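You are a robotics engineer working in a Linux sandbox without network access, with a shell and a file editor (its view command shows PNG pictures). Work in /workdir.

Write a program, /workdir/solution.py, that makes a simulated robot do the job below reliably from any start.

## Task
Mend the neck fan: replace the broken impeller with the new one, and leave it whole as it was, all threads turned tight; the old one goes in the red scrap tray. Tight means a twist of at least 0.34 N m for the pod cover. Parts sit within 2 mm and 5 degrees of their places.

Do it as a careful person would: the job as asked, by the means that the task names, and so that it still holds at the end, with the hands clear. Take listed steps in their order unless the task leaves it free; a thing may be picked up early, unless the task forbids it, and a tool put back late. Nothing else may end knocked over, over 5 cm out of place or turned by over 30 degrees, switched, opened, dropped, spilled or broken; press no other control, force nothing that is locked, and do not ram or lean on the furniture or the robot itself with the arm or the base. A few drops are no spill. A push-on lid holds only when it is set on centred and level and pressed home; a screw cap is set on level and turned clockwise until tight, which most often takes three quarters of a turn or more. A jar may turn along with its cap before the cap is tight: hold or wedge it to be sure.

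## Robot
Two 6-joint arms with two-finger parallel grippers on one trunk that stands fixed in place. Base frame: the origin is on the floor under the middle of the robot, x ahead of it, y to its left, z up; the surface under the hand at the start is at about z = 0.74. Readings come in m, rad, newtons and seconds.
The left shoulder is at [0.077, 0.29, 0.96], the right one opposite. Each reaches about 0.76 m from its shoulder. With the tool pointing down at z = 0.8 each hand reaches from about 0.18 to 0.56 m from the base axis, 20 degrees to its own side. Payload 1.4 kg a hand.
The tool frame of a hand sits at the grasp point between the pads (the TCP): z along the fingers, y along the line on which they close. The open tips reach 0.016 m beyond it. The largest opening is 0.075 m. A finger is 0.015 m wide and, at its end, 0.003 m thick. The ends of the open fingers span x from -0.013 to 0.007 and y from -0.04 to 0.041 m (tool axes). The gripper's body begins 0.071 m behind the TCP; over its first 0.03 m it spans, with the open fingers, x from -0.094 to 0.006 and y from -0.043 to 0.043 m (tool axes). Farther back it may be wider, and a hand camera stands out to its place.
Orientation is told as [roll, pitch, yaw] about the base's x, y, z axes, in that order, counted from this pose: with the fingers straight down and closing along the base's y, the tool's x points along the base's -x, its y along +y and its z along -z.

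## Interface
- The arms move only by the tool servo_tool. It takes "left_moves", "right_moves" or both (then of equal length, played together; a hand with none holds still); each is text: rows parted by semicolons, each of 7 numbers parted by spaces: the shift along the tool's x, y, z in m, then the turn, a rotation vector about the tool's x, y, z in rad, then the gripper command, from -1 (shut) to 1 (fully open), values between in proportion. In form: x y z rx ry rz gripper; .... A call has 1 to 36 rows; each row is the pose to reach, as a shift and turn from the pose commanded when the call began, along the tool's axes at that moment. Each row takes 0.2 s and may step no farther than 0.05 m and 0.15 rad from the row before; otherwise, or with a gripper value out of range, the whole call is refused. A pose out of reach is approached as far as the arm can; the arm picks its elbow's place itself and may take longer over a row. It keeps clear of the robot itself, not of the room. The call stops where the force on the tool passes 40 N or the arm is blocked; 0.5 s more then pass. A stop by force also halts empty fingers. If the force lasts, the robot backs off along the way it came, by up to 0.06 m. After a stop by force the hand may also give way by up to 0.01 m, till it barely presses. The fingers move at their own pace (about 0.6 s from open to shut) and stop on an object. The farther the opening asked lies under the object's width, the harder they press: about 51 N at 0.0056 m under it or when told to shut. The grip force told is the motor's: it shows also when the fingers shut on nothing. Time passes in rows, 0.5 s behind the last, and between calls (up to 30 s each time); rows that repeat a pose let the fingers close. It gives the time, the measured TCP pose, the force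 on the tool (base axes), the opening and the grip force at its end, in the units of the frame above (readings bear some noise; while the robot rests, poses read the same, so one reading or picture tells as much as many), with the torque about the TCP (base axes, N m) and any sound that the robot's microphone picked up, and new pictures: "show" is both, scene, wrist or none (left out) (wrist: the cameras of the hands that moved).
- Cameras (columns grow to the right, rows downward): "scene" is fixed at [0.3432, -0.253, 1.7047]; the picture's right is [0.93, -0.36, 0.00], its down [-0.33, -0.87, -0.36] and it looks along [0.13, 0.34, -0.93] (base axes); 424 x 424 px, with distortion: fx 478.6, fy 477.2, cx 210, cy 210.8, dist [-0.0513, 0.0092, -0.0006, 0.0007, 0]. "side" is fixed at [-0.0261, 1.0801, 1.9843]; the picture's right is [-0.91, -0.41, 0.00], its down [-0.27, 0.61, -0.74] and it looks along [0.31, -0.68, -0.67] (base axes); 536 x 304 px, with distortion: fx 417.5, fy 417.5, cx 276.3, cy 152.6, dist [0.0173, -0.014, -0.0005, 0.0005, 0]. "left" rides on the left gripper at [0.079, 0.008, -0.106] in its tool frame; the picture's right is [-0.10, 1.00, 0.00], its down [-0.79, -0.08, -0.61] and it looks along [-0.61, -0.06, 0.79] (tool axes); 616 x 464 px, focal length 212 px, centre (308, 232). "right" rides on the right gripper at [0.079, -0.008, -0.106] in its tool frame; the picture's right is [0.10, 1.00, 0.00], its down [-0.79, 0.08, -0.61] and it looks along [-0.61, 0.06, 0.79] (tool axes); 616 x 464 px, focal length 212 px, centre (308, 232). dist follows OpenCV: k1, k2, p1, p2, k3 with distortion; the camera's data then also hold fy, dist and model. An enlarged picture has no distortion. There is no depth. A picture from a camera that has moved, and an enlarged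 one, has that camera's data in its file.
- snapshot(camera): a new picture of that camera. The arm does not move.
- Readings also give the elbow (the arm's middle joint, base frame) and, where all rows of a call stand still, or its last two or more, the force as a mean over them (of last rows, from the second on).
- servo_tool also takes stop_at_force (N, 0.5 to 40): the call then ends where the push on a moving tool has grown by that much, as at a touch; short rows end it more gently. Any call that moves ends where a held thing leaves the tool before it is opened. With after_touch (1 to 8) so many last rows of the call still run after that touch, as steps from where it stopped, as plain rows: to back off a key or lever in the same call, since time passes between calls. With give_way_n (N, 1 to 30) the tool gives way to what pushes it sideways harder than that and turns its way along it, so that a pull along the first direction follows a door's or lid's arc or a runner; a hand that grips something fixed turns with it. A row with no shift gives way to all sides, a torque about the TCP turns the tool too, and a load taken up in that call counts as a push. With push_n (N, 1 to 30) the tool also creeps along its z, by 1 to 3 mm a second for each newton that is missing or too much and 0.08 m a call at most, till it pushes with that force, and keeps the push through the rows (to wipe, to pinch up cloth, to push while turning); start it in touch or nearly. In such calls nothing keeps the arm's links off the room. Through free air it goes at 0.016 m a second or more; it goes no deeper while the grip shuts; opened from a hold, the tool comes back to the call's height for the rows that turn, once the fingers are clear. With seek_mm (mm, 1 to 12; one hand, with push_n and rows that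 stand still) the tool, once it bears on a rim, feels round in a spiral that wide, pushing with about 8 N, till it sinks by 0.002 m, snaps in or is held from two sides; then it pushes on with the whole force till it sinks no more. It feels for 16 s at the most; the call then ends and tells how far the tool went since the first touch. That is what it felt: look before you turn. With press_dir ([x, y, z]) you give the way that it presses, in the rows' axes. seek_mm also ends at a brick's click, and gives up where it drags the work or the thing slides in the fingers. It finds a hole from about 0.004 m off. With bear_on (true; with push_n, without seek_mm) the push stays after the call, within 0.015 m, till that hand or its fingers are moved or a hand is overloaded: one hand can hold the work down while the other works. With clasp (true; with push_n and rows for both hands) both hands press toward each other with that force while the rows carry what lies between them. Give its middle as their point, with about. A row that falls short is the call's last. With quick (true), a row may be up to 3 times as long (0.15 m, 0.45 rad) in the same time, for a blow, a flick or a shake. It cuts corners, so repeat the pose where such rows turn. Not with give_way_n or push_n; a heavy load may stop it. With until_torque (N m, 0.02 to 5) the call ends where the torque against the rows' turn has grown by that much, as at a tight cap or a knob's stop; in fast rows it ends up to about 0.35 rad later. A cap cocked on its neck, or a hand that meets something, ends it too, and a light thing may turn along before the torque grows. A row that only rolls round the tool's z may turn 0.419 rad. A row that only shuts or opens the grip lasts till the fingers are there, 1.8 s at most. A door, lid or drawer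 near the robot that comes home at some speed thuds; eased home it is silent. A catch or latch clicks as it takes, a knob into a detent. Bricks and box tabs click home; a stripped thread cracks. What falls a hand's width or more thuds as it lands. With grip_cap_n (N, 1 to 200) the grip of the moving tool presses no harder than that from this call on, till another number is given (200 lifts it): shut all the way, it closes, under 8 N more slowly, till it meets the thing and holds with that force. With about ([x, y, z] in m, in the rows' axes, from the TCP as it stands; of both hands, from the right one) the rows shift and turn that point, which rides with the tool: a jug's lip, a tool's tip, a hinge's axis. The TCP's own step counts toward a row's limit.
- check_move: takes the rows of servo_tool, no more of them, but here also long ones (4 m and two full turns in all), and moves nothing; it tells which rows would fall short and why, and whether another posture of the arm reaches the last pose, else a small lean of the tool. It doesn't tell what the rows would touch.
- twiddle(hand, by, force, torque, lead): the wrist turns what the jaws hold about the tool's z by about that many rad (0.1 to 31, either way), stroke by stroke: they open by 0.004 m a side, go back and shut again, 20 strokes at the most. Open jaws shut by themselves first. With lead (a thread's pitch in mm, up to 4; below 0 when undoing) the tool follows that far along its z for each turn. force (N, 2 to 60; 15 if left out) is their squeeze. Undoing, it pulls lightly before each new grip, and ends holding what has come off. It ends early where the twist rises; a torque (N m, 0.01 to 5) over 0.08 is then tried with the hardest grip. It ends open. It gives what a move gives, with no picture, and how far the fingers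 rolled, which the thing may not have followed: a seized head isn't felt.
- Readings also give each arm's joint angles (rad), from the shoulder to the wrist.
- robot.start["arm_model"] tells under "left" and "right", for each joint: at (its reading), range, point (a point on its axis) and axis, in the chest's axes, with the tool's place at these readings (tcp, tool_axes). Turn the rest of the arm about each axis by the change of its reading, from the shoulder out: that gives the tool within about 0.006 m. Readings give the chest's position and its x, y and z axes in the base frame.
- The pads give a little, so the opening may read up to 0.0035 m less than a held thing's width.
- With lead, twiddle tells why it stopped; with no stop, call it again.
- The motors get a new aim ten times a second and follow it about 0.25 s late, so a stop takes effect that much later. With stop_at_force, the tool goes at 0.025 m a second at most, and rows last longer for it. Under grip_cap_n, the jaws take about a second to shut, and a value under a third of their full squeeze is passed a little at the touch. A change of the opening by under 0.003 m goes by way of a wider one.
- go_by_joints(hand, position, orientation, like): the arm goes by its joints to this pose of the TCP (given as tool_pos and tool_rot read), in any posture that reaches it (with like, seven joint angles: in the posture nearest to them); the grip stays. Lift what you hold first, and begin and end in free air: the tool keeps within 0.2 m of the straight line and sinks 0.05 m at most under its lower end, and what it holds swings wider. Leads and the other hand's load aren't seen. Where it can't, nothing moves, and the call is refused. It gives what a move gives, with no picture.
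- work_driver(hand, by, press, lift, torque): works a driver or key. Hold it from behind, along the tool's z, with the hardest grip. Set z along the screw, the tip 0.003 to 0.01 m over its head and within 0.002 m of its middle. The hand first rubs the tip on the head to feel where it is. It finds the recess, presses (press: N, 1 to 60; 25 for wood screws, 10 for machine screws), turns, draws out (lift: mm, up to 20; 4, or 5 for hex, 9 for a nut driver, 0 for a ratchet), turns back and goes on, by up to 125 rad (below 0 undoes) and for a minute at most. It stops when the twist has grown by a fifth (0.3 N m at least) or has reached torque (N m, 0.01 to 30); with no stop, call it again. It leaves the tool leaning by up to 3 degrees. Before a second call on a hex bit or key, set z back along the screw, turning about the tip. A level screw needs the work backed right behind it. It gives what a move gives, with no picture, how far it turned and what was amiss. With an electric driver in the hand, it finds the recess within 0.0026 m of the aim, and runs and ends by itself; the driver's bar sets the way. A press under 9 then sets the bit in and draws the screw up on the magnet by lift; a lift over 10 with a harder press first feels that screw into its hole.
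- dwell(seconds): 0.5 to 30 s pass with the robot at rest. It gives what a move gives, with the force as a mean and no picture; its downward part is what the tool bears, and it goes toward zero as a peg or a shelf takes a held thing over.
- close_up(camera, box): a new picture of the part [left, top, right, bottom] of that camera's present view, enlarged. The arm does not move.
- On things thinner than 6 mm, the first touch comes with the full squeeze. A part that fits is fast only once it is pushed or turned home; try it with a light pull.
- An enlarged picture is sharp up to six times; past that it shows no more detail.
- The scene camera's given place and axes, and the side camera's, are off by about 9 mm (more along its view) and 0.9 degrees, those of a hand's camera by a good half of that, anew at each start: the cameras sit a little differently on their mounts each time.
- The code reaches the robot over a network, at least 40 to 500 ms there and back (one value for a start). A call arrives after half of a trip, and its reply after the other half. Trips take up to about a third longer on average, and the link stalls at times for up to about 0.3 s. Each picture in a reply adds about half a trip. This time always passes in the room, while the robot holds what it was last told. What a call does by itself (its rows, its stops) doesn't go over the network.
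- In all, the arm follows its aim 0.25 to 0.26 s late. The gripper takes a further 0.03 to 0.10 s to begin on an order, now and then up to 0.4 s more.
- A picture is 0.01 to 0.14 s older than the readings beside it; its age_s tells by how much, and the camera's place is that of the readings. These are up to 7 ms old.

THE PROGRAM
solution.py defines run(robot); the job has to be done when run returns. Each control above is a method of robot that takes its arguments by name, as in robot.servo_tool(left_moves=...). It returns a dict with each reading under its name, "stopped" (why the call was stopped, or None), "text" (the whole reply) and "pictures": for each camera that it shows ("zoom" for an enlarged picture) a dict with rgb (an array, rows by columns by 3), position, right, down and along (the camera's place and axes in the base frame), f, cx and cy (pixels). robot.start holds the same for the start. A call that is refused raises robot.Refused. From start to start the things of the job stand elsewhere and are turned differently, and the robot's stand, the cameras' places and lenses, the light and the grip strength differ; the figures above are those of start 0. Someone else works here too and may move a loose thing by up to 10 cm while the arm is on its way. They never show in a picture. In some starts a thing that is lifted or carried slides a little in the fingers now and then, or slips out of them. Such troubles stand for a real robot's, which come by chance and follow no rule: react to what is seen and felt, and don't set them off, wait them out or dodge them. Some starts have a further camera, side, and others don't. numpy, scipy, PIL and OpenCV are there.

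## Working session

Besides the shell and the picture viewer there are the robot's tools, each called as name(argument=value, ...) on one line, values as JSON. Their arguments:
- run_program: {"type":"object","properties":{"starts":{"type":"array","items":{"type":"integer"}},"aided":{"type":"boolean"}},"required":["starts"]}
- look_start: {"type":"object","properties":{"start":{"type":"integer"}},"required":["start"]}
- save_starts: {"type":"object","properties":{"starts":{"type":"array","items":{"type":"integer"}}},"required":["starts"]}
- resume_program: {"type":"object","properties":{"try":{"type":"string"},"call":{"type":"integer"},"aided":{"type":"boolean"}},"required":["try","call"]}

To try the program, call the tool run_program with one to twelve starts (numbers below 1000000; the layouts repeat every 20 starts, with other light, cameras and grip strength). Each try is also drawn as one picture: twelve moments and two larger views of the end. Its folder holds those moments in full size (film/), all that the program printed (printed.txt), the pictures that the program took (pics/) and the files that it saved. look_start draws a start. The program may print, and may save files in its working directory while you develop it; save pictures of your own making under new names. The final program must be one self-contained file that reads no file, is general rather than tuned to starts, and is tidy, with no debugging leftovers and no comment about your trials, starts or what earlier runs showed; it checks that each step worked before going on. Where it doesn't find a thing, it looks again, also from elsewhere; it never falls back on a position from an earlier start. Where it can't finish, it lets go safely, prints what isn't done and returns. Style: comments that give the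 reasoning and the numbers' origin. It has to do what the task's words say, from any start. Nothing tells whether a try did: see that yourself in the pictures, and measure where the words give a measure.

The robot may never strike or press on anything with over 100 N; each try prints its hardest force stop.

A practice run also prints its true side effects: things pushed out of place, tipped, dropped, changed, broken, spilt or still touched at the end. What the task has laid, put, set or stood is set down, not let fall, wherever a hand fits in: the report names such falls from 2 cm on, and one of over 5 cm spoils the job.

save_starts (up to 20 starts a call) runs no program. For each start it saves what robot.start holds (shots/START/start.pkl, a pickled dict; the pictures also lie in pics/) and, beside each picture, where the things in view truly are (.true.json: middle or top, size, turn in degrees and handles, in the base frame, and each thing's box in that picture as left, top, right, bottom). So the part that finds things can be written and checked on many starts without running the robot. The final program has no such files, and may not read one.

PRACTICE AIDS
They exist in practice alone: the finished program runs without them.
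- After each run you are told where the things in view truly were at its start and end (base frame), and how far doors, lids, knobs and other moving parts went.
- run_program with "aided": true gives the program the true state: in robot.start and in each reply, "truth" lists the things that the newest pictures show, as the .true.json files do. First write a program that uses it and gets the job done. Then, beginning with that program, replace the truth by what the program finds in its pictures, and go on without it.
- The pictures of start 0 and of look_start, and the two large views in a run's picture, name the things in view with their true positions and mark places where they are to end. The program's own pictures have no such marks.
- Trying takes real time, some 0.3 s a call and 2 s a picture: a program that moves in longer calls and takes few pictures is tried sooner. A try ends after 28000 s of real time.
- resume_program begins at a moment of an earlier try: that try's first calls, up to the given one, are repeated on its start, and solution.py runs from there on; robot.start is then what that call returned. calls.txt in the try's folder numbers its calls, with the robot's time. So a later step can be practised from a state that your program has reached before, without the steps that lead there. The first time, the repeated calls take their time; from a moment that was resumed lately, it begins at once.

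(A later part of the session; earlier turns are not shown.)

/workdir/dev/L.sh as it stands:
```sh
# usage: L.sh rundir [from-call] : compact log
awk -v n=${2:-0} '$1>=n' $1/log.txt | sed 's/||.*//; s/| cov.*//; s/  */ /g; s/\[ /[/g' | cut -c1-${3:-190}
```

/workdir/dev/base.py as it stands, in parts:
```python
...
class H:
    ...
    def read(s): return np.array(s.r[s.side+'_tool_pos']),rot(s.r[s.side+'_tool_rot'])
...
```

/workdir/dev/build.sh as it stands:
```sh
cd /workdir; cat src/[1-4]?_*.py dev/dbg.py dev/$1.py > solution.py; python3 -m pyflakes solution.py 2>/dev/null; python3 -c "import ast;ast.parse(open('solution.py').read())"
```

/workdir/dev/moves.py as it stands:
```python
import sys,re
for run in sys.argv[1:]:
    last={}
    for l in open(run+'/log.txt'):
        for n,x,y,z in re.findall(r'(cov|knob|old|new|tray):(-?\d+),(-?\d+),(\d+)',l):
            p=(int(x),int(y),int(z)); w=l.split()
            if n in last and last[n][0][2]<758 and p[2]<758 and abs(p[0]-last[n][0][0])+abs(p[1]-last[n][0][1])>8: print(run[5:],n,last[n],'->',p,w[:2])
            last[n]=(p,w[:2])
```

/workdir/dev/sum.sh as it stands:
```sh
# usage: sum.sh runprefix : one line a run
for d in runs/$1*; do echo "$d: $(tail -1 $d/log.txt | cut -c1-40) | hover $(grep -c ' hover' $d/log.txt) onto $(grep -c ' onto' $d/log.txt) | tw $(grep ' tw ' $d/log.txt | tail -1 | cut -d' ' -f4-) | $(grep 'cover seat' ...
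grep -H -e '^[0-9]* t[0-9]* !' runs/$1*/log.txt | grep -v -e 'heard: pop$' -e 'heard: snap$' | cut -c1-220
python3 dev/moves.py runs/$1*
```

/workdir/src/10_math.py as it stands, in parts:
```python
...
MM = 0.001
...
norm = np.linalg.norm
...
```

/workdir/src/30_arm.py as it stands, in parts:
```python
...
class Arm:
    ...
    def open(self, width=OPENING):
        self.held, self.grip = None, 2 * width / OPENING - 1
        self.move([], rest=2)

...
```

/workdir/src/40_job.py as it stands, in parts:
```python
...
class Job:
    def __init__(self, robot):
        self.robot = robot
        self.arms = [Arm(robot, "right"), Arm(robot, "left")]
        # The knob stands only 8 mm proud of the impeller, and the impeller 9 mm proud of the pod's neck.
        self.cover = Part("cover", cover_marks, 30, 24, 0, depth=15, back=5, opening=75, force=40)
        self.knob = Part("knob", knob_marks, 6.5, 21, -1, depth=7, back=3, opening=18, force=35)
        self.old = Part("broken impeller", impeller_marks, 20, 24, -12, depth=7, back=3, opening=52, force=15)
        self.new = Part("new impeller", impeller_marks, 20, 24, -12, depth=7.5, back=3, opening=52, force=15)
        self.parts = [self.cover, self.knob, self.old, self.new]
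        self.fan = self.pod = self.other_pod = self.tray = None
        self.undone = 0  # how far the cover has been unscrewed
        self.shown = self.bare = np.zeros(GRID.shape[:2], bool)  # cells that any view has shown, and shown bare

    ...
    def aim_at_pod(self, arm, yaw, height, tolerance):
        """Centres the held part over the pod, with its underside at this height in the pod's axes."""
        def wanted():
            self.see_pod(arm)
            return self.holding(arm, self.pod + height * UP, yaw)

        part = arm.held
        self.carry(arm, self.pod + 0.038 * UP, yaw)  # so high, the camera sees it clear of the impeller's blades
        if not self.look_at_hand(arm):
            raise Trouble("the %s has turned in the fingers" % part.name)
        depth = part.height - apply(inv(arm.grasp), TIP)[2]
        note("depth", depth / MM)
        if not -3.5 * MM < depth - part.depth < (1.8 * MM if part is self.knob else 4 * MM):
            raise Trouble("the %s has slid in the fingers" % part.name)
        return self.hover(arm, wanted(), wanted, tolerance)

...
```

run_program(starts=[124,127,139,130,131,132,133,134,135,136,137,138], aided=true)

```text
start 124: the program ran to its end; ended at 411 s after 221 calls; force stops 0; side effects: none; picture: runs/034_start124/film.png
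truly, at the start (base frame, m): new impeller middle [0.328, -0.103, 0.752], turned -34.0 degrees; pod cover middle [0.455, 0.023, 0.78], turned -90.0 degrees; broken impeller middle [0.455, 0.023, 0.768], turned -90.0 degrees; red scrap tray top [0.512, -0.112, 0.744], turned 105.0 degrees; pink fan box middle [0.385, -0.326, 0.778], turned -91.0 degrees; red scrap tray middle [0.512, -0.112, 0.755], turned 105.0 degrees; neck fan body middle [0.522, 0.085, 0.769], turned -90.0 degrees; purple fan box middle [0.385, -0.412, 0.778], turned -90.0 degrees; scent pad middle [0.503, 0.405, 0.745], turned -90.0 degrees; yellow key middle [0.363, 0.475, 0.745], turned -90.0 degrees; white lead box middle [0.398, -0.491, 0.76], turned -89.0 degrees; shipping label middle [0.568, -0.44, 0.815], turned -90.0 degrees; blue cell middle [0.453, 0.473, 0.754], turned -90.0 degrees; scent cap middle [0.568, 0.405, 0.745], turned -90.0 degrees
truly, at the end (base frame, m): new impeller middle [0.454, 0.023, 0.768], turned -12.0 degrees; retaining knob middle [0.454, 0.023, 0.778], turned -78.0 degrees; pod cover middle [0.454, 0.023, 0.78], turned -1.0 degrees; broken impeller middle [0.51, -0.113, 0.756], turned -105.0 degrees; red scrap tray top [0.512, -0.112, 0.744], turned 105.0 degrees; pink fan box middle [0.385, -0.326, 0.778], turned -91.0 degrees; purple fan box middle [0.385, -0.412, 0.778], turned -90.0 degrees; white lead box middle [0.398, -0.491, 0.76], turned -89.0 degrees; blue cell middle [0.453, 0.473, 0.754], turned -90.0 degrees; scent pad middle [0.503, 0.405, 0.745], turned -90.0 degrees; shipping label middle [0.568, -0.44, 0.815], turned -90.0 degrees; key board middle [0.453, 0.562, 0.758], turned -90.0 degrees; fan carton left bottom flap middle [0.35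, -0.65, 0.749], turned to 0.0 degrees (shut 90.0, open 0.0); scent cap middle [0.568, 0.405, 0.745], turned -90.0 degrees; label feeder middle [0.594, -0.44, 0.777], turned -90.0 degrees; fan carton front bottom flap middle [0.347, -0.67, 0.742], turned to 0.0 degrees (shut 90.0, open 0.0)
truly, parts that move: fan carton left bottom flap turns from 90 (shut) to 0 (open) degrees: 0 at the start, 0 to 0 on the way, 0 at the end; fan carton front bottom flap turns from 90 (shut) to 0 (open) degrees: 0 at the start, 0 to 0 on the way, 0 at the end; fan carton left wall turns from 90 (shut) to 0 (open) degrees: 2 at the start, 2 to 2 on the way, 2 at the end

start 127: the program ran to its end; ended at 347 s after 229 calls; force stops 0; side effects: none; picture: runs/034_start127/film.png
truly, at the start (base frame, m): new impeller middle [0.428, 0.1, 0.752], turned -150.0 degrees; pod cover middle [0.505, 0.023, 0.78], turned -90.0 degrees; broken impeller middle [0.505, 0.023, 0.768], turned -90.0 degrees; red scrap tray top [0.539, -0.163, 0.744], turned -120.0 degrees; pink fan box middle [0.435, -0.326, 0.778], turned -91.0 degrees; red scrap tray middle [0.539, -0.163, 0.755], turned -120.0 degrees; neck fan body middle [0.572, 0.085, 0.769], turned -90.0 degrees; purple fan box middle [0.435, -0.412, 0.778], turned -90.0 degrees; yellow key middle [0.413, 0.475, 0.745], turned -90.0 degrees; scent pad middle [0.553, 0.405, 0.745], turned -90.0 degrees; blue cell middle [0.503, 0.473, 0.754], turned -90.0 degrees; white lead box middle [0.448, -0.491, 0.76], turned -89.0 degrees
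truly, at the end (base frame, m): new impeller middle [0.504, 0.023, 0.768], turned -155.0 degrees; retaining knob middle [0.504, 0.023, 0.778], turned -89.0 degrees; pod cover middle [0.504, 0.023, 0.78], turned 15.0 degrees; broken impeller middle [0.54, -0.165, 0.756], turned -116.0 degrees; red scrap tray top [0.539, -0.163, 0.744], turned -120.0 degrees; pink fan box middle [0.435, -0.326, 0.778], turned -91.0 degrees; purple fan box middle [0.435, -0.412, 0.778], turned -90.0 degrees; white lead box middle [0.448, -0.491, 0.76], turned -89.0 degrees; blue cell middle [0.503, 0.473, 0.754], turned -90.0 degrees; scent pad middle [0.553, 0.405, 0.745], turned -90.0 degrees; key board middle [0.503, 0.562, 0.758], turned -90.0 degrees; red scrap tray middle [0.539, -0.163, 0.755], turned -120.0 degrees; shipping label middle [0.618, -0.44, 0.815], turned -90.0 degrees; fan carton left bottom flap middle [0.4, -0.65, 0.749], turned to 0.0 degrees (shut 90.0, open 0.0); fan carton front bottom flap middle [0.397, -0.67, 0.742], turned to 0.0 degrees (shut 90.0, open 0.0); scent cap middle [0.618, 0.405, 0.745], turned -90.0 degrees
truly, parts that move: fan carton left bottom flap turns from 90 (shut) to 0 (open) degrees: 0 at the start, 0 to 0 on the way, 0 at the end; fan carton front bottom flap turns from 90 (shut) to 0 (open) degrees: 0 at the start, 0 to 0 on the way, 0 at the end; fan carton left wall turns from 90 (shut) to 0 (open) degrees: 2 at the start, 2 to 2 on the way, 2 at the end

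start 139: the program ran to its end; ended at 377 s after 223 calls; force stops 0; side effects: none; picture: runs/034_start139/film.png
truly, at the start (base frame, m): new impeller middle [0.355, 0.002, 0.752], turned -156.0 degrees; pod cover middle [0.455, 0.123, 0.78], turned -90.0 degrees; broken impeller middle [0.455, 0.123, 0.768], turned -90.0 degrees; red scrap tray top [0.488, -0.011, 0.744], turned -155.0 degrees; pink fan box middle [0.385, -0.226, 0.778], turned -91.0 degrees; neck fan body middle [0.522, 0.185, 0.769], turned -90.0 degrees; red scrap tray middle [0.488, -0.011, 0.755], turned -155.0 degrees; purple fan box middle [0.385, -0.312, 0.778], turned -90.0 degrees; scent pad middle [0.503, 0.505, 0.745], turned -90.0 degrees; yellow key middle [0.363, 0.575, 0.745], turned -90.0 degrees; blue cell middle [0.453, 0.573, 0.754], turned -90.0 degrees; white lead box middle [0.398, -0.391, 0.76], turned -89.0 degrees; scent cap middle [0.568, 0.505, 0.745], turned -90.0 degrees
truly, at the end (base frame, m): new impeller middle [0.454, 0.123, 0.768], turned -137.0 degrees; retaining knob middle [0.454, 0.123, 0.778], turned -83.0 degrees; pod cover middle [0.454, 0.123, 0.78], turned 13.0 degrees; broken impeller middle [0.485, -0.01, 0.756], turned -101.0 degrees; red scrap tray top [0.488, -0.011, 0.744], turned -155.0 degrees; purple fan box middle [0.385, -0.312, 0.778], turned -90.0 degrees; white lead box middle [0.398, -0.391, 0.76], turned -89.0 degrees; pink fan box middle [0.385, -0.226, 0.778], turned -91.0 degrees; fan carton left bottom flap middle [0.35, -0.55, 0.749], turned to 0.0 degrees (shut 90.0, open 0.0); fan carton front bottom flap middle [0.347, -0.57, 0.742], turned to 0.0 degrees (shut 90.0, open 0.0); shipping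 label middle [0.568, -0.34, 0.815], turned -90.0 degrees; fan carton left wall middle [0.448, -0.55, 0.749], turned to 2.0 degrees (shut 90.0, open 0.0); fan carton middle [0.448, -0.57, 0.742], turned -90.0 degrees; blue cell middle [0.453, 0.573, 0.754], turned -90.0 degrees; scent pad middle [0.503, 0.505, 0.745], turned -90.0 degrees; neck fan body middle [0.522, 0.183, 0.769], turned -92.0 degrees
truly, parts that move: fan carton left bottom flap turns from 90 (shut) to 0 (open) degrees: 0 at the start, 0 to 0 on the way, 0 at the end; fan carton front bottom flap turns from 90 (shut) to 0 (open) degrees: 0 at the start, 0 to 0 on the way, 0 at the end; fan carton left wall turns from 90 (shut) to 0 (open) degrees: 2 at the start, 2 to 2 on the way, 2 at the end; fan carton left top flap turns from 90 (shut) to 0 (open) degrees: 0 at the start, 0 to 0 on the way, 0 at the end

start 130: the program ran to its end; ended at 358 s after 240 calls; force stops 0; side effects: none; picture: runs/034_start130/film.png
truly, at the start (base frame, m): new impeller middle [0.379, -0.089, 0.752], turned 108.0 degrees; pod cover middle [0.505, -0.077, 0.78], turned -90.0 degrees; broken impeller middle [0.505, -0.077, 0.768], turned -90.0 degrees; red scrap tray top [0.47, -0.266, 0.744], turned 98.0 degrees; red scrap tray middle [0.47, -0.266, 0.755], turned 98.0 degrees; pink fan box middle [0.435, -0.426, 0.778], turned -91.0 degrees; purple fan box middle [0.435, -0.512, 0.778], turned -90.0 degrees; neck fan body middle [0.572, -0.015, 0.769], turned -90.0 degrees; yellow key middle [0.413, 0.375, 0.745], turned -90.0 degrees; white lead box middle [0.448, -0.591, 0.76], turned -89.0 degrees
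truly, at the end (base frame, m): new impeller middle [0.504, -0.077, 0.768], turned 99.0 degrees; retaining knob middle [0.504, -0.077, 0.778], turned -93.0 degrees; pod cover middle [0.504, -0.077, 0.78], turned 15.0 degrees; broken impeller middle [0.468, -0.264, 0.756], turned -113.0 degrees; red scrap tray top [0.47, -0.266, 0.744], turned 98.0 degrees; pink fan box middle [0.435, -0.426, 0.778], turned -91.0 degrees; yellow key middle [0.413, 0.375, 0.745], turned -90.0 degrees; white key middle [0.413, 0.43, 0.745], turned -90.0 degrees; purple fan box middle [0.435, -0.512, 0.778], turned -90.0 degrees; red scrap tray middle [0.47, -0.266, 0.755], turned 98.0 degrees; blue cell middle [0.503, 0.373, 0.754], turned -90.0 degrees; key board middle [0.503, 0.462, 0.758], turned -90.0 degrees; white lead box middle [0.448, -0.591, 0.76], turned -89.0 degrees; scent pad middle [0.553, 0.305, 0.745], turned -90.0 degrees; small rotor middle [0.618, 0.39, 0.751], turned -90.0 degrees; scent cap middle [0.618, 0.305, 0.745], turned -90.0 degrees
Mishap: the new impeller has slid in the fingers

start 131: the program ran to its end; ended at 384 s after 224 calls; force stops 0; side effects: none; picture: runs/034_start131/film.png
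truly, at the start (base frame, m): new impeller middle [0.377, -0.065, 0.752], turned 140.0 degrees; pod cover middle [0.455, 0.073, 0.78], turned -90.0 degrees; broken impeller middle [0.455, 0.073, 0.768], turned -90.0 degrees; red scrap tray top [0.557, -0.091, 0.744], turned -123.0 degrees; pink fan box middle [0.385, -0.276, 0.778], turned -91.0 degrees; purple fan box middle [0.385, -0.362, 0.778], turned -90.0 degrees; neck fan body middle [0.522, 0.135, 0.769], turned -90.0 degrees; red scrap tray middle [0.557, -0.091, 0.755], turned -123.0 degrees; white lead box middle [0.398, -0.441, 0.76], turned -89.0 degrees; shipping label middle [0.568, -0.39, 0.815], turned -90.0 degrees; scent pad middle [0.503, 0.455, 0.745], turned -90.0 degrees; label feeder middle [0.594, -0.39, 0.777], turned -90.0 degrees; yellow key middle [0.363, 0.525, 0.745], turned -90.0 degrees
truly, at the end (base frame, m): new impeller middle [0.454, 0.073, 0.769], turned 156.0 degrees; retaining knob middle [0.454, 0.073, 0.778], turned -78.0 degrees; pod cover middle [0.454, 0.073, 0.78], turned 14.0 degrees; broken impeller middle [0.557, -0.093, 0.756], turned -110.0 degrees; red scrap tray top [0.557, -0.091, 0.744], turned -123.0 degrees; purple fan box middle [0.385, -0.362, 0.778], turned -90.0 degrees; pink fan box middle [0.385, -0.276, 0.778], turned -91.0 degrees; white lead box middle [0.398, -0.441, 0.76], turned -89.0 degrees; blue cell middle [0.453, 0.523, 0.754], turned -90.0 degrees; scent pad middle [0.503, 0.455, 0.745], turned -90.0 degrees; shipping label middle [0.568, -0.39, 0.815], turned -90.0 degrees; fan carton left bottom flap middle [0.35, -0.6, 0.749], turned to 0.0 degrees (shut 90.0, open 0.0); fan carton front bottom flap middle [0.347, -0.62, 0.742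], turned to 0.0 degrees (shut 90.0, open 0.0); fan carton left wall middle [0.448, -0.6, 0.749], turned to 2.0 degrees (shut 90.0, open 0.0); key board middle [0.453, 0.612, 0.758], turned -90.0 degrees; label feeder middle [0.594, -0.39, 0.777], turned -90.0 degrees
truly, parts that move: fan carton left bottom flap turns from 90 (shut) to 0 (open) degrees: 0 at the start, 0 to 0 on the way, 0 at the end; fan carton front bottom flap turns from 90 (shut) to 0 (open) degrees: 0 at the start, 0 to 0 on the way, 0 at the end; fan carton left wall turns from 90 (shut) to 0 (open) degrees: 2 at the start, 2 to 2 on the way, 2 at the end; fan carton left top flap turns from 90 (shut) to 0 (open) degrees: 0 at the start, 0 to 0 on the way, 0 at the end

start 132: the program ran to its end; ended at 334 s after 212 calls; force stops 0; side effects: none; picture: runs/034_start132/film.png
truly, at the start (base frame, m): new impeller middle [0.392, 0.124, 0.752], turned 127.0 degrees; pod cover middle [0.505, 0.073, 0.78], turned -90.0 degrees; broken impeller middle [0.505, 0.073, 0.768], turned -90.0 degrees; red scrap tray top [0.587, -0.11, 0.744], turned -36.0 degrees; pink fan box middle [0.435, -0.276, 0.778], turned -91.0 degrees; neck fan body middle [0.572, 0.135, 0.769], turned -90.0 degrees; purple fan box middle [0.435, -0.362, 0.778], turned -90.0 degrees; red scrap tray middle [0.587, -0.11, 0.755], turned -36.0 degrees; scent pad middle [0.553, 0.455, 0.745], turned -90.0 degrees; yellow key middle [0.413, 0.525, 0.745], turned -90.0 degrees; white lead box middle [0.448, -0.441, 0.76], turned -89.0 degrees; blue cell middle [0.503, 0.523, 0.754], turned -90.0 degrees; scent cap middle [0.618, 0.455, 0.745], turned -90.0 degrees; shipping label middle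 [0.618, -0.39, 0.815], turned -90.0 degrees
truly, at the end (base frame, m): new impeller middle [0.504, 0.073, 0.769], turned 134.0 degrees; retaining knob middle [0.504, 0.073, 0.778], turned -84.0 degrees; pod cover middle [0.504, 0.073, 0.78], turned 17.0 degrees; broken impeller middle [0.585, -0.112, 0.756], turned -111.0 degrees; red scrap tray top [0.587, -0.11, 0.744], turned -36.0 degrees; purple fan box middle [0.435, -0.362, 0.778], turned -90.0 degrees; pink fan box middle [0.435, -0.276, 0.778], turned -91.0 degrees; white lead box middle [0.448, -0.441, 0.76], turned -89.0 degrees; blue cell middle [0.503, 0.523, 0.754], turned -90.0 degrees; fan carton left bottom flap middle [0.4, -0.6, 0.749], turned to 0.0 degrees (shut 90.0, open 0.0); scent pad middle [0.553, 0.455, 0.745], turned -90.0 degrees; shipping label middle [0.618, -0.39, 0.815], turned -90.0 degrees; fan carton front bottom flap middle [0.397, -0.62, 0.742], turned to 0.0 degrees (shut 90.0, open 0.0); key board middle [0.503, 0.612, 0.758], turned -90.0 degrees; fan carton left wall middle [0.498, -0.6, 0.749], turned to 2.0 degrees (shut 90.0, open 0.0); scent cap middle [0.618, 0.455, 0.745], turned -90.0 degrees
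truly, parts that move: fan carton left bottom flap turns from 90 (shut) to 0 (open) degrees: 0 at the start, 0 to 0 on the way, 0 at the end; fan carton front bottom flap turns from 90 (shut) to 0 (open) degrees: 0 at the start, 0 to 0 on the way, 0 at the end; fan carton left wall turns from 90 (shut) to 0 (open) degrees: 2 at the start, 2 to 2 on the way, 2 at the end; fan carton left top flap turns from 90 (shut) to 0 (open) degrees: 0 at the start, 0 to 0 on the way, 0 at the end

start 133: the program ran to its end; ended at 441 s after 256 calls; force stops 0; side effects: none; picture: runs/034_start133/film.png
truly, at the start (base frame, m): new impeller middle [0.314, 0.105, 0.752], turned -8.0 degrees; pod cover middle [0.455, 0.123, 0.78], turned -90.0 degrees; broken impeller middle [0.455, 0.123, 0.768], turned -90.0 degrees; red scrap tray top [0.533, -0.038, 0.744], turned -121.0 degrees; pink fan box middle [0.385, -0.226, 0.778], turned -91.0 degrees; neck fan body middle [0.522, 0.185, 0.769], turned -90.0 degrees; red scrap tray middle [0.533, -0.038, 0.755], turned -121.0 degrees; purple fan box middle [0.385, -0.312, 0.778], turned -90.0 degrees; scent pad middle [0.503, 0.505, 0.745], turned -90.0 degrees; yellow key middle [0.363, 0.575, 0.745], turned -90.0 degrees; blue cell middle [0.453, 0.573, 0.754], turned -90.0 degrees; white lead box middle [0.398, -0.391, 0.76], turned -89.0 degrees; scent cap middle [0.568, 0.505, 0.745], turned -90.0 degrees; shipping label middle [0.568, -0.34, 0.815], turned -90.0 degrees; white key middle [0.363, 0.63, 0.745], turned -90.0 degrees
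truly, at the end (base frame, m): new impeller middle [0.454, 0.123, 0.768], turned 6.0 degrees; retaining knob middle [0.454, 0.123, 0.778], turned -81.0 degrees; pod cover middle [0.454, 0.123, 0.78], turned 26.0 degrees; broken impeller middle [0.528, -0.035, 0.756], turned -105.0 degrees; red scrap tray top [0.534, -0.038, 0.744], turned -121.0 degrees; purple fan box middle [0.385, -0.312, 0.778], turned -90.0 degrees; white lead box middle [0.398, -0.391, 0.76], turned -89.0 degrees; pink fan box middle [0.385, -0.226, 0.778], turned -91.0 degrees; fan carton left bottom flap middle [0.35, -0.55, 0.749], turned to 0.0 degrees (shut 90.0, open 0.0); fan carton front bottom flap middle [0.347, -0.57, 0.742], turned to 0.0 degrees (shut 90.0, open 0.0); shipping label middle [0.568, -0.34, 0.815], turned -90.0 degrees; fan carton left wall middle [0.448, -0.55, 0.749], turned to 2.0 degrees (shut 90.0, open 0.0); blue cell middle [0.453, 0.573, 0.754], turned -90.0 degrees; scent pad middle [0.503, 0.505, 0.745], turned -90.0 degrees; fan carton middle [0.448, -0.57, 0.742], turned -90.0 degrees; label feeder middle [0.594, -0.34, 0.777], turned -90.0 degrees
truly, parts that move: fan carton left bottom flap turns from 90 (shut) to 0 (open) degrees: 0 at the start, 0 to 0 on the way, 0 at the end; fan carton front bottom flap turns from 90 (shut) to 0 (open) degrees: 0 at the start, 0 to 0 on the way, 0 at the end; fan carton left wall turns from 90 (shut) to 0 (open) degrees: 2 at the start, 2 to 2 on the way, 2 at the end; fan carton left top flap turns from 90 (shut) to 0 (open) degrees: 0 at the start, 0 to 0 on the way, 0 at the end

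start 134: the program ran to its end; ended at 323 s after 206 calls; force stops 0; side effects: none; picture: runs/034_start134/film.png
truly, at the start (base frame, m): new impeller middle [0.321, -0.043, 0.752], turned 81.0 degrees; pod cover middle [0.405, -0.027, 0.78], turned -90.0 degrees; broken impeller middle [0.405, -0.027, 0.768], turned -90.0 degrees; red scrap tray top [0.43, -0.203, 0.744], turned -106.0 degrees; red scrap tray middle [0.43, -0.203, 0.755], turned -106.0 degrees; pink fan box middle [0.335, -0.376, 0.778], turned -91.0 degrees; purple fan box middle [0.335, -0.462, 0.778], turned -90.0 degrees; neck fan body middle [0.472, 0.035, 0.769], turned -90.0 degrees; shipping label middle [0.518, -0.49, 0.815], turned -90.0 degrees; white lead box middle [0.348, -0.541, 0.76], turned -89.0 degrees; label feeder middle [0.544, -0.49, 0.777], turned -90.0 degrees; scent pad middle [0.453, 0.355, 0.745], turned -90.0 degrees; leaflet middle [0.746, -0.088, 0.873], turned -97.0 degrees; yellow key middle [0.313, 0.425, 0.745], turned -90.0 degrees
truly, at the end (base frame, m): new impeller middle [0.404, -0.027, 0.768], turned 74.0 degrees; retaining knob middle [0.404, -0.027, 0.778], turned -91.0 degrees; pod cover middle [0.404, -0.027, 0.78], turned 18.0 degrees; broken impeller middle [0.427, -0.208, 0.756], turned -115.0 degrees; red scrap tray top [0.43, -0.203, 0.744], turned -106.0 degrees; pink fan box middle [0.335, -0.376, 0.778], turned -91.0 degrees; purple fan box middle [0.335, -0.462, 0.778], turned -90.0 degrees; blue cell middle [0.403, 0.423, 0.754], turned -90.0 degrees; white lead box middle [0.348, -0.541, 0.76], turned -89.0 degrees; scent pad middle [0.453, 0.355, 0.745], turned -90.0 degrees; shipping label middle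 [0.518, -0.49, 0.815], turned -90.0 degrees; red scrap tray middle [0.43, -0.203, 0.755], turned -106.0 degrees; scent cap middle [0.518, 0.355, 0.745], turned -90.0 degrees; small rotor middle [0.518, 0.44, 0.751], turned -90.0 degrees; label feeder middle [0.544, -0.49, 0.777], turned -90.0 degrees; fan carton left bottom flap middle [0.3, -0.7, 0.749], turned to 0.0 degrees (shut 90.0, open 0.0)
truly, parts that move: fan carton left bottom flap turns from 90 (shut) to 0 (open) degrees: 0 at the start, 0 to 0 on the way, 0 at the end; fan carton left wall turns from 90 (shut) to 0 (open) degrees: 2 at the start, 2 to 2 on the way, 2 at the end

start 135: the program ran to its end; ended at 407 s after 275 calls; force stops 0; side effects: none; picture: runs/034_start135/film.png
truly, at the start (base frame, m): new impeller middle [0.351, 0.018, 0.752], turned -83.0 degrees; pod cover middle [0.405, 0.123, 0.78], turned -90.0 degrees; broken impeller middle [0.405, 0.123, 0.768], turned -90.0 degrees; red scrap tray top [0.412, -0.115, 0.744], turned 9.0 degrees; pink fan box middle [0.335, -0.226, 0.778], turned -91.0 degrees; red scrap tray middle [0.412, -0.115, 0.755], turned 9.0 degrees; neck fan body middle [0.472, 0.185, 0.769], turned -90.0 degrees; purple fan box middle [0.335, -0.312, 0.778], turned -90.0 degrees; shipping label middle [0.518, -0.34, 0.815], turned -90.0 degrees; white lead box middle [0.348, -0.391, 0.76], turned -89.0 degrees; label feeder middle [0.544, -0.34, 0.777], turned -90.0 degrees; scent pad middle [0.453, 0.505, 0.745], turned -90.0 degrees; scent cap middle [0.518, 0.505, 0.745], turned -90.0 degrees; leaflet middle [0.733, 0.098, 0.873], turned -79.0 degrees; blue cell middle [0.403, 0.573, 0.754], turned -90.0 degrees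; yellow key middle [0.313, 0.575, 0.745], turned -90.0 degrees
truly, at the end (base frame, m): new impeller middle [0.404, 0.123, 0.768], turned -70.0 degrees; retaining knob middle [0.404, 0.123, 0.778], turned -87.0 degrees; pod cover middle [0.404, 0.123, 0.78], turned 16.0 degrees; broken impeller middle [0.411, -0.116, 0.756], turned -112.0 degrees; red scrap tray top [0.412, -0.115, 0.744], turned 9.0 degrees; purple fan box middle [0.335, -0.312, 0.778], turned -90.0 degrees; white lead box middle [0.348, -0.391, 0.76], turned -89.0 degrees; pink fan box middle [0.335, -0.226, 0.778], turned -91.0 degrees; shipping label middle [0.518, -0.34, 0.815], turned -90.0 degrees; fan carton left bottom flap middle [0.3, -0.55, 0.749], turned to 0.0 degrees (shut 90.0, open 0.0); fan carton front bottom flap middle [0.297, -0.57, 0.742], turned to 0.0 degrees (shut 90.0, open 0.0); fan carton left wall middle [0.398, -0.55, 0.749], turned to 2.0 degrees (shut 90.0, open 0.0); scent pad middle [0.453, 0.505, 0.745], turned -90.0 degrees; blue cell middle [0.403, 0.573, 0.754], turned -90.0 degrees; label feeder middle [0.544, -0.34, 0.777], turned -90.0 degrees; fan carton middle [0.398, -0.57, 0.742], turned -90.0 degrees
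truly, parts that move: fan carton left bottom flap turns from 90 (shut) to 0 (open) degrees: 0 at the start, 0 to 0 on the way, 0 at the end; fan carton front bottom flap turns from 90 (shut) to 0 (open) degrees: 0 at the start, 0 to 0 on the way, 0 at the end; fan carton left wall turns from 90 (shut) to 0 (open) degrees: 2 at the start, 2 to 2 on the way, 2 at the end; fan carton left top flap turns from 90 (shut) to 0 (open) degrees: 0 at the start, 0 to 0 on the way, 0 at the end
Mishap: the knob has slid in the fingers

start 136: the program ran to its end; ended at 376 s after 237 calls; force stops 0; side effects: none; picture: runs/034_start136/film.png
truly, at the start (base frame, m): new impeller middle [0.453, -0.071, 0.752], turned -159.0 degrees; pod cover middle [0.505, 0.073, 0.78], turned -90.0 degrees; broken impeller middle [0.505, 0.073, 0.768], turned -90.0 degrees; red scrap tray top [0.613, -0.123, 0.744], turned -106.0 degrees; pink fan box middle [0.435, -0.276, 0.778], turned -91.0 degrees; purple fan box middle [0.435, -0.362, 0.778], turned -90.0 degrees; red scrap tray middle [0.613, -0.123, 0.755], turned -106.0 degrees; neck fan body middle [0.572, 0.135, 0.769], turned -90.0 degrees; white lead box middle [0.448, -0.441, 0.76], turned -89.0 degrees; shipping label middle [0.618, -0.39, 0.815], turned -90.0 degrees
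truly, at the end (base frame, m): new impeller middle [0.504, 0.073, 0.768], turned -142.0 degrees; retaining knob middle [0.504, 0.073, 0.778], turned -81.0 degrees; pod cover middle [0.504, 0.073, 0.78], turned 15.0 degrees; broken impeller middle [0.611, -0.126, 0.756], turned -112.0 degrees; red scrap tray top [0.613, -0.123, 0.744], turned -106.0 degrees; purple fan box middle [0.435, -0.362, 0.778], turned -90.0 degrees; pink fan box middle [0.435, -0.276, 0.778], turned -91.0 degrees; white lead box middle [0.448, -0.441, 0.76], turned -89.0 degrees; blue cell middle [0.503, 0.523, 0.754], turned -90.0 degrees; fan carton left bottom flap middle [0.4, -0.6, 0.749], turned to 0.0 degrees (shut 90.0, open 0.0); scent pad middle [0.553, 0.455, 0.745], turned -90.0 degrees; shipping label middle [0.618, -0.39, 0.815], turned -90.0 degrees; fan carton front bottom flap middle [0.397, -0.62, 0.742], turned to 0.0 degrees (shut 90.0, open 0.0); fan carton left wall middle [0.498, -0.6, 0.749], turned to 2.0 degrees (shut 90.0, open 0.0); scent cap middle [0.618, 0.455, 0.745], turned -90.0 degrees; label feeder middle [0.644, -0.39, 0.777], turned -90.0 degrees
truly, parts that move: fan carton left bottom flap turns from 90 (shut) to 0 (open) degrees: 0 at the start, 0 to 0 on the way, 0 at the end; fan carton front bottom flap turns from 90 (shut) to 0 (open) degrees: 0 at the start, 0 to 0 on the way, 0 at the end; fan carton left wall turns from 90 (shut) to 0 (open) degrees: 2 at the start, 2 to 2 on the way, 2 at the end

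start 137: the program ran to its end; ended at 366 s after 245 calls; force stops 0; side effects: none; picture: runs/034_start137/film.png
truly, at the start (base frame, m): new impeller middle [0.55, -0.021, 0.752], turned 176.0 degrees; pod cover middle [0.505, 0.073, 0.78], turned -90.0 degrees; broken impeller middle [0.505, 0.073, 0.768], turned -90.0 degrees; red scrap tray top [0.382, -0.032, 0.744], turned -96.0 degrees; red scrap tray middle [0.382, -0.032, 0.755], turned -96.0 degrees; pink fan box middle [0.435, -0.276, 0.778], turned -91.0 degrees; purple fan box middle [0.435, -0.362, 0.778], turned -90.0 degrees; neck fan body middle [0.572, 0.135, 0.769], turned -90.0 degrees; white lead box middle [0.448, -0.441, 0.76], turned -89.0 degrees; scent pad middle [0.553, 0.455, 0.745], turned -90.0 degrees; yellow key middle [0.413, 0.525, 0.745], turned -90.0 degrees; blue cell middle [0.503, 0.523, 0.754], turned -90.0 degrees; shipping label middle [0.618, -0.39, 0.815], turned -90.0 degrees; scent cap middle [0.618, 0.455, 0.745], turned -90.0 degrees; white key middle [0.413, 0.58, 0.745], turned -90.0 degrees
truly, at the end (base frame, m): new impeller middle [0.504, 0.073, 0.768], turned 177.0 degrees; retaining knob middle [0.504, 0.073, 0.778], turned -87.0 degrees; pod cover middle [0.504, 0.073, 0.78], turned 45.0 degrees; broken impeller middle [0.38, -0.031, 0.756], turned -108.0 degrees; red scrap tray top [0.383, -0.032, 0.744], turned -96.0 degrees; purple fan box middle [0.435, -0.362, 0.778], turned -90.0 degrees; pink fan box middle [0.435, -0.276, 0.778], turned -91.0 degrees; white lead box middle [0.448, -0.441, 0.76], turned -89.0 degrees; fan carton left bottom flap middle [0.4, -0.6, 0.749], turned to 0.0 degrees (shut 90.0, open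 0.0); fan carton front bottom flap middle [0.397, -0.62, 0.742], turned to 0.0 degrees (shut 90.0, open 0.0); blue cell middle [0.503, 0.523, 0.754], turned -90.0 degrees; scent pad middle [0.553, 0.455, 0.745], turned -90.0 degrees; shipping label middle [0.618, -0.39, 0.815], turned -90.0 degrees; fan carton left wall middle [0.498, -0.6, 0.749], turned to 2.0 degrees (shut 90.0, open 0.0); fan carton middle [0.498, -0.62, 0.742], turned -90.0 degrees; key board middle [0.503, 0.612, 0.758], turned -90.0 degrees
truly, parts that move: fan carton left bottom flap turns from 90 (shut) to 0 (open) degrees: 0 at the start, 0 to 0 on the way, 0 at the end; fan carton front bottom flap turns from 90 (shut) to 0 (open) degrees: 0 at the start, 0 to 0 on the way, 0 at the end; fan carton left wall turns from 90 (shut) to 0 (open) degrees: 2 at the start, 2 to 2 on the way, 2 at the end

start 138: the program ran to its end; ended at 374 s after 217 calls; force stops 0; side effects: none; picture: runs/034_start138/film.png
truly, at the start (base frame, m): new impeller middle [0.369, -0.175, 0.752], turned 71.0 degrees; pod cover middle [0.455, -0.077, 0.78], turned -90.0 degrees; broken impeller middle [0.455, -0.077, 0.768], turned -90.0 degrees; red scrap tray top [0.52, -0.283, 0.744], turned 159.0 degrees; pink fan box middle [0.385, -0.426, 0.778], turned -91.0 degrees; red scrap tray middle [0.52, -0.283, 0.755], turned 159.0 degrees; purple fan box middle [0.385, -0.512, 0.778], turned -90.0 degrees; neck fan body middle [0.522, -0.015, 0.769], turned -90.0 degrees; white lead box middle [0.398, -0.591, 0.76], turned -89.0 degrees; shipping label middle [0.568, -0.54, 0.815], turned -90.0 degrees; yellow key middle [0.363, 0.375, 0.745], turned -90.0 degrees; scent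 pad middle [0.503, 0.305, 0.745], turned -90.0 degrees; blue cell middle [0.453, 0.373, 0.754], turned -90.0 degrees
truly, at the end (base frame, m): new impeller middle [0.454, -0.077, 0.768], turned 74.0 degrees; retaining knob middle [0.454, -0.077, 0.778], turned -97.0 degrees; pod cover middle [0.454, -0.077, 0.78], turned 17.0 degrees; broken impeller middle [0.521, -0.285, 0.756], turned -118.0 degrees; red scrap tray top [0.52, -0.283, 0.744], turned 159.0 degrees; pink fan box middle [0.385, -0.426, 0.778], turned -91.0 degrees; purple fan box middle [0.385, -0.512, 0.778], turned -90.0 degrees; scent pad middle [0.503, 0.305, 0.745], turned -90.0 degrees; white lead box middle [0.398, -0.591, 0.76], turned -89.0 degrees; red scrap tray middle [0.52, -0.283, 0.755], turned 159.0 degrees; small rotor middle [0.568, 0.39, 0.751], turned -90.0 degrees; scent cap middle [0.568, 0.305, 0.745], turned -90.0 degrees; shipping label middle [0.568, -0.54, 0.815], turned -90.0 degrees; round motor middle [0.568, 0.475, 0.754], turned -90.0 degrees; label feeder middle [0.594, -0.54, 0.777], turned -90.0 degrees; fan carton left bottom flap middle [0.35, -0.75, 0.749], turned to 0.0 degrees (shut 90.0, open 0.0)
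truly, parts that move: fan carton left bottom flap turns from 90 (shut) to 0 (open) degrees: 0 at the start, 0 to 0 on the way, 0 at the end
```

```bash
cd /workdir; sh dev/sum.sh 034; for s in 137 124 133; do grep ' tw ' runs/034_start$s/log.txt | cut -d' ' -f4,5 | tr '\n' ';'; echo; done; grep -h ' depth' runs/034*/log.txt | cut -d' ' -f4 | tr '\n' ' '; echo; grep -h undo runs/034*/log.txt | cut -d' ' -f4 | tr '\n' ' '
```

```text
runs/034_start124: 220 t406 CHECKPOINT c7 | hover 19 onto 2 | tw 98 0.87 | [-2.93 -1.22  1.44] | 
runs/034_start127: 228 t343 CHECKPOINT c7 | hover 26 onto 2 | tw 98 0.73 | [-2.7  -1.47  0.96] | 
runs/034_start130: 239 t354 CHECKPOINT c7 | hover 23 onto 2 | tw 98 0.64 | [-1.11 -2.02  1.43] | Mishap: the new impeller has slid in the fingers;
runs/034_start131: 223 t380 CHECKPOINT c7 | hover 24 onto 2 | tw 98 0.73 | [-4.05 -0.8   1.4 ] | 
runs/034_start132: 211 t330 CHECKPOINT c7 | hover 18 onto 2 | tw 98 0.78 | [-3.71  0.    1.57] | 
runs/034_start133: 255 t435 CHECKPOINT c7 | hover 30 onto 2 | tw 100 0.83 | [-3.46 -0.99  1.05] | 
runs/034_start134: 205 t319 CHECKPOINT c7 | hover 18 onto 2 | tw 96 0.67 | [ 0.23 -1.05  0.33] | 
runs/034_start135: 271 t400 CHECKPOINT c7 | hover 38 onto 2 | tw 100 0.97 | [-3.87  0.22  0.72] | Mishap: the knob has slid in the fingers;
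runs/034_start136: 236 t372 CHECKPOINT c7 | hover 30 onto 2 | tw 98 0.65 | [-3.63  0.58  1.07] | 
runs/034_start137: 244 t362 CHECKPOINT c7 | hover 31 onto 2 | tw 100 0.8 | [-3.86 -0.34  1.23] | 
runs/034_start138: 216 t370 CHECKPOINT c7 | hover 20 onto 2 | tw 98 0.76 | [-0.71 -0.62  1.09] | 
runs/034_start139: 222 t371 CHECKPOINT c7 | hover 24 onto 2 | tw 100 0.81 | [-4.09 -0.61  0.63] | 
034_start133 cov ((357, 173, 752), ['199', 't348']) -> (369, 92, 752) ['201', 't353']
034_start138 knob ((434, -152, 750), ['139', 't252']) -> (509, -142, 750) ['141', 't256']
10 0.12;20 0.13;30 0.1;40 0.1;50 0.08;60 0.11;70 0.17;80 0.29;82 0.3;84 0.32;86 0.36;88 0.39;90 0.4;92 0.42;94 0.4;96 0.41;98 0.54;100 0.8;
10 0.1;20 0.08;30 0.12;40 0.11;50 0.1;60 0.07;70 0.19;72 0.17;74 0.19;76 0.23;78 0.27;80 0.17;82 0.31;84 0.29;86 0.37;88 0.4;90 0.44;92 0.41;94 0.44;96 0.6;98 0.87;
10 0.09;20 0.1;30 0.1;40 0.09;50 0.11;60 0.06;70 0.15;80 0.34;82 0.17;84 0.27;86 0.37;88 0.36;90 0.43;92 0.36;94 0.42;96 0.41;98 0.56;100 0.83;
7.1028 6.556 14.8252 8.1406 7.4836 15.5443 2.6094 9.3669 6.5329 16.7608 7.6286 5.9897 14.8969 8.0457 5.3438 16.3493 9.4853 5.7758 15.4595 8.0487 6.1057 15.5556 8.2358 7.845 6.2387 14.4497 6.3658 6.1033 15.5967 7.6339 5.7341 16.5485 8.6139 5.6547 15.7215 8.8147 7.0846 16.7518 
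80.0 120.0 200.0 80.0 120.0 200.0 80.0 120.0 200.0 80.0 120.0 200.0 80.0 120.0 200.0 80.0 120.0 200.0 80.0 120.0 200.0 80.0 120.0 200.0 80.0 120.0 200.0 80.0 120.0 200.0 80.0 120.0 200.0 80.0 120.0 200.0 
```

```bash
cd /workdir; sh dev/L.sh runs/034_start130 118 170 | head -48
```

```text
119 t193 locate new impeller [358.69 -94.08 739.27] [63, 46, 22, 16] 0.75 0.029 
119 t193 hover [-0.75 0.3 -1.23]
121 t195 locate new impeller [358.45 -94.64 739.1 ] [63, 46, 22, 26] 0.8 0.0303 
121 t195 round [0.8 0. 1.56]
122 t197 shut 0.0378 | F [-1.2 -0.1 -0.1] Mz -0.01 w 0.0378 tcp [358.07 -95.51 773.75] cmd-read [-0.63 -0.18 -0.6 ]
123 t199 carry [777. 777. 777. 777. 781. 781. 781. 785. 785. 785. 785.]
125 t203 grasp new impeller -2.7409 [0.39 0.06 -4.1 ] 21 157 0.86
125 t203 depth 2.6094
126 t203 TROUBLE the new impeller has slid in the fingers cov:406,-17,752 y81 t0 knob:433,-121,750 y-91 t0 old:468,-264,756 y-113 t0 new:505,-77,809 y102 t3 body:572,-15,
126 t203 parking new impeller
126 t203 carry [785. 785. 785. 785. 785. 785. 782. 782.]
128 t207 spot [0.52 -0.17] 0.0033 
129 t207 grasp new impeller -0.0274 [0.09 0.01 -0.07] 157 157 0.86
131 t212 set new impeller [-0.84 0.16 -2.53] | F [-3.4 -1.7 4.9] Mz 0.01 w 0.0379 tcp [521.97 -171.62 776.29] cmd-read [0. 0. 0.]
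135 t221 choice new impeller right 0.0 20.0 2.394
137 t226 locate new impeller [522.02 -173.27 737.84] [67, 57, 23, 12] 0.82 0.0252 
139 t228 locate new impeller [521.63 -171.95 737.76] [65, 49, 22, 13] 0.77 0.0267 
139 t228 hover [-0.21 1.52 -1.96]
141 t229 locate new impeller [521.63 -171.68 737.93] [64, 49, 24, 15] 0.78 0.0246 
141 t229 hover [-0.14 -0.55 -0.3 ]
143 t231 locate new impeller [521.62 -172.37 738.06] [63, 52, 21, 14] 0.77 0.025 
143 t231 round [-0.78 0.69 0.09]
144 t234 shut 0.038 | F [0.8 0.2 0.6] Mz 0.0 w 0.038 tcp [519.91 -172.28 770.6 ] cmd-read [0.08 -0.75 1.21]
145 t235 carry [777. 781. 781. 785. 785. 785. 785. 785. 785.]
147 t239 grasp new impeller -0.0526 [-0.42 -0.04 0.49] 143 144 0.89
147 t239 depth 9.3669
148 t239 grasp new impeller 0.097 [0.04 -0.01 -0.11] 103 104 0.87
148 t239 pod [487.1 -83.28 767.1 ] [0.19 -0.45] [41, 27, 23, 46, 23, 16] 0.88 
150 t242 grasp new impeller 0.0232 [-0.03 -0.03 -0.01] 144 145 0.91
150 t242 pod [486.49 -83.3 766.38] [0.09 -0.31] [41, 28, 26, 45, 23, 16] 0.91 
150 t242 hover [-0.97 0.85 -4.01]
152 t244 grasp new impeller 0.013 [-0.01 -0. -0.01] 143 143 0.9
152 t244 pod [486.4 -82.93 766.15] [0.05 -0.36] [43, 26, 24, 46, 23, 16] 0.89 
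152 t244 hover [-0.27 -0.33 -0.55]
154 t246 grasp new impeller -0.0073 [0.05 -0. -0.06] 141 141 0.89
154 t246 pod [486.4 -83.43 765.96] [0.04 -0.34] [43, 26, 23, 46, 23, 15] 0.88 
154 t246 onto [-0.44 -0.09 -4.63] | F [0.4 -1.1 2.1] Mz 0.0 w 0.038 tcp [484.96 -83.99 799.39] cmd-read [0.77 -0.35 0.98]
156 t249 grasp new impeller -0.0923 [0.26 0.03 -0.17] 110 112 0.71
156 t249 pod [486.08 -83.12 766.18] [0.13 -0.33] [22, 8, 11, 45, 23, 16] 0.84 
156 t249 in -9.002 | F [-0.1 -0.3 1.8] Mz 0.04 w 0.038 tcp [484.6 -83.73 789.24] cmd-read [0.37 -0.27 0.61]
159 t252 pod [486.89 -83.15 767.21] [0.07 -0.48] [43, 27, 26, 47, 23, 16] 0.91 
159 t252 seat new impeller [-0.41 -0.01 0.45] 0.3191 0.816 
159 t252 CHECKPOINT c4
159 t252 choice knob right 0.0 20.0 2.3948
161 t257 locate knob [413.4 -127.63 738.34] [84, 8] 0.87 0.0004 
163 t259 locate knob [412.85 -126.97 738.35] [86, 9] 0.9 0.002 
163 t259 hover [-0.85 0.86 -1.31]
165 t260 locate knob [412.74 -126.7 738.19] [84, 8] 0.87 0.0032 
```

```bash
cd /workdir; cat > dev/slides.py <<'EOF'
import re,sys,glob
import numpy as np
for d in sys.argv[1:]:
    L=open(d+'/log.txt').read().split('\n'); last=None
    for l in L:
        m=re.match(r'(\d+) t(\d+) grasp (.*?) (-?[\d.e-]+) \[(.*?)\] (\d+) (\d+) ([\d.]+)',l)
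        if m:
            v=np.array(m[5].split(),float)
            if (np.linalg.norm(v)>2.0 or abs(float(m[4]))>4) and float(m[8])>.55 and int(m[7])>1.3*int(m[6]): print(d[5:],m[1],m[3],m[4],v,m[6],m[7],m[8])
EOF
python3 dev/slides.py runs/02[789]* runs/034*
```

```text
027_start12 62 cover -2.1417 [ 0.83  0.73 -4.94] 16 112 0.8
027_start7 57 cover -0.8091 [ 2.95 -0.13  0.23] 22 114 0.81
028_start103 63 cover -1.5258 [ 0.12  0.38 -3.16] 12 114 0.81
028_start109 60 cover 0.6313 [0.18 0.55 2.36] 18 113 0.81
028_start114 59 cover -1.1248 [ 1.83 -0.3   2.38] 7 100 0.71
029_start125 60 cover -0.3945 [1.55 0.03 2.59] 11 107 0.76
029_start125 132 new impeller -0.4117 [1.51 0.97 2.68] 20 155 0.9
029_start126 148 broken impeller -1.7857 [ 0.01 -0.04 -3.04] 9 153 0.86
034_start130 60 cover -0.058 [1.2  0.02 2.17] 13 113 0.81
034_start130 125 new impeller -2.7409 [ 0.39  0.06 -4.1 ] 21 157 0.86
034_start135 142 broken impeller 0.0183 [-0.21 -0.14  2.59] 15 143 0.88
034_start136 61 cover -0.0588 [0.84 0.16 2.85] 21 115 0.82
034_start136 111 broken impeller -0.0783 [-0.33  0.03  3.12] 25 141 0.85
```

```bash
cd /workdir; python3 - <<'EOF'
p='src/40_job.py'; s=open(p).read()
def rep(a,b):
    global s
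    assert s.count(a)==1,(s.count(a),a)
    s=s.replace(a,b)
rep("if not -3.5 * MM < depth - part.depth < (1.8 * MM if part is self.knob else 4 * MM):","if not 0.5 * part.depth < depth < part.depth + (1.8 * MM if part is self.knob else 4 * MM):")
rep("20, 24, -12, depth=7.5,","20, 24, -12, depth=9.5,")
open(p,'w').write(s)
EOF
sh dev/build.sh r0
```

```text
(no output)
```

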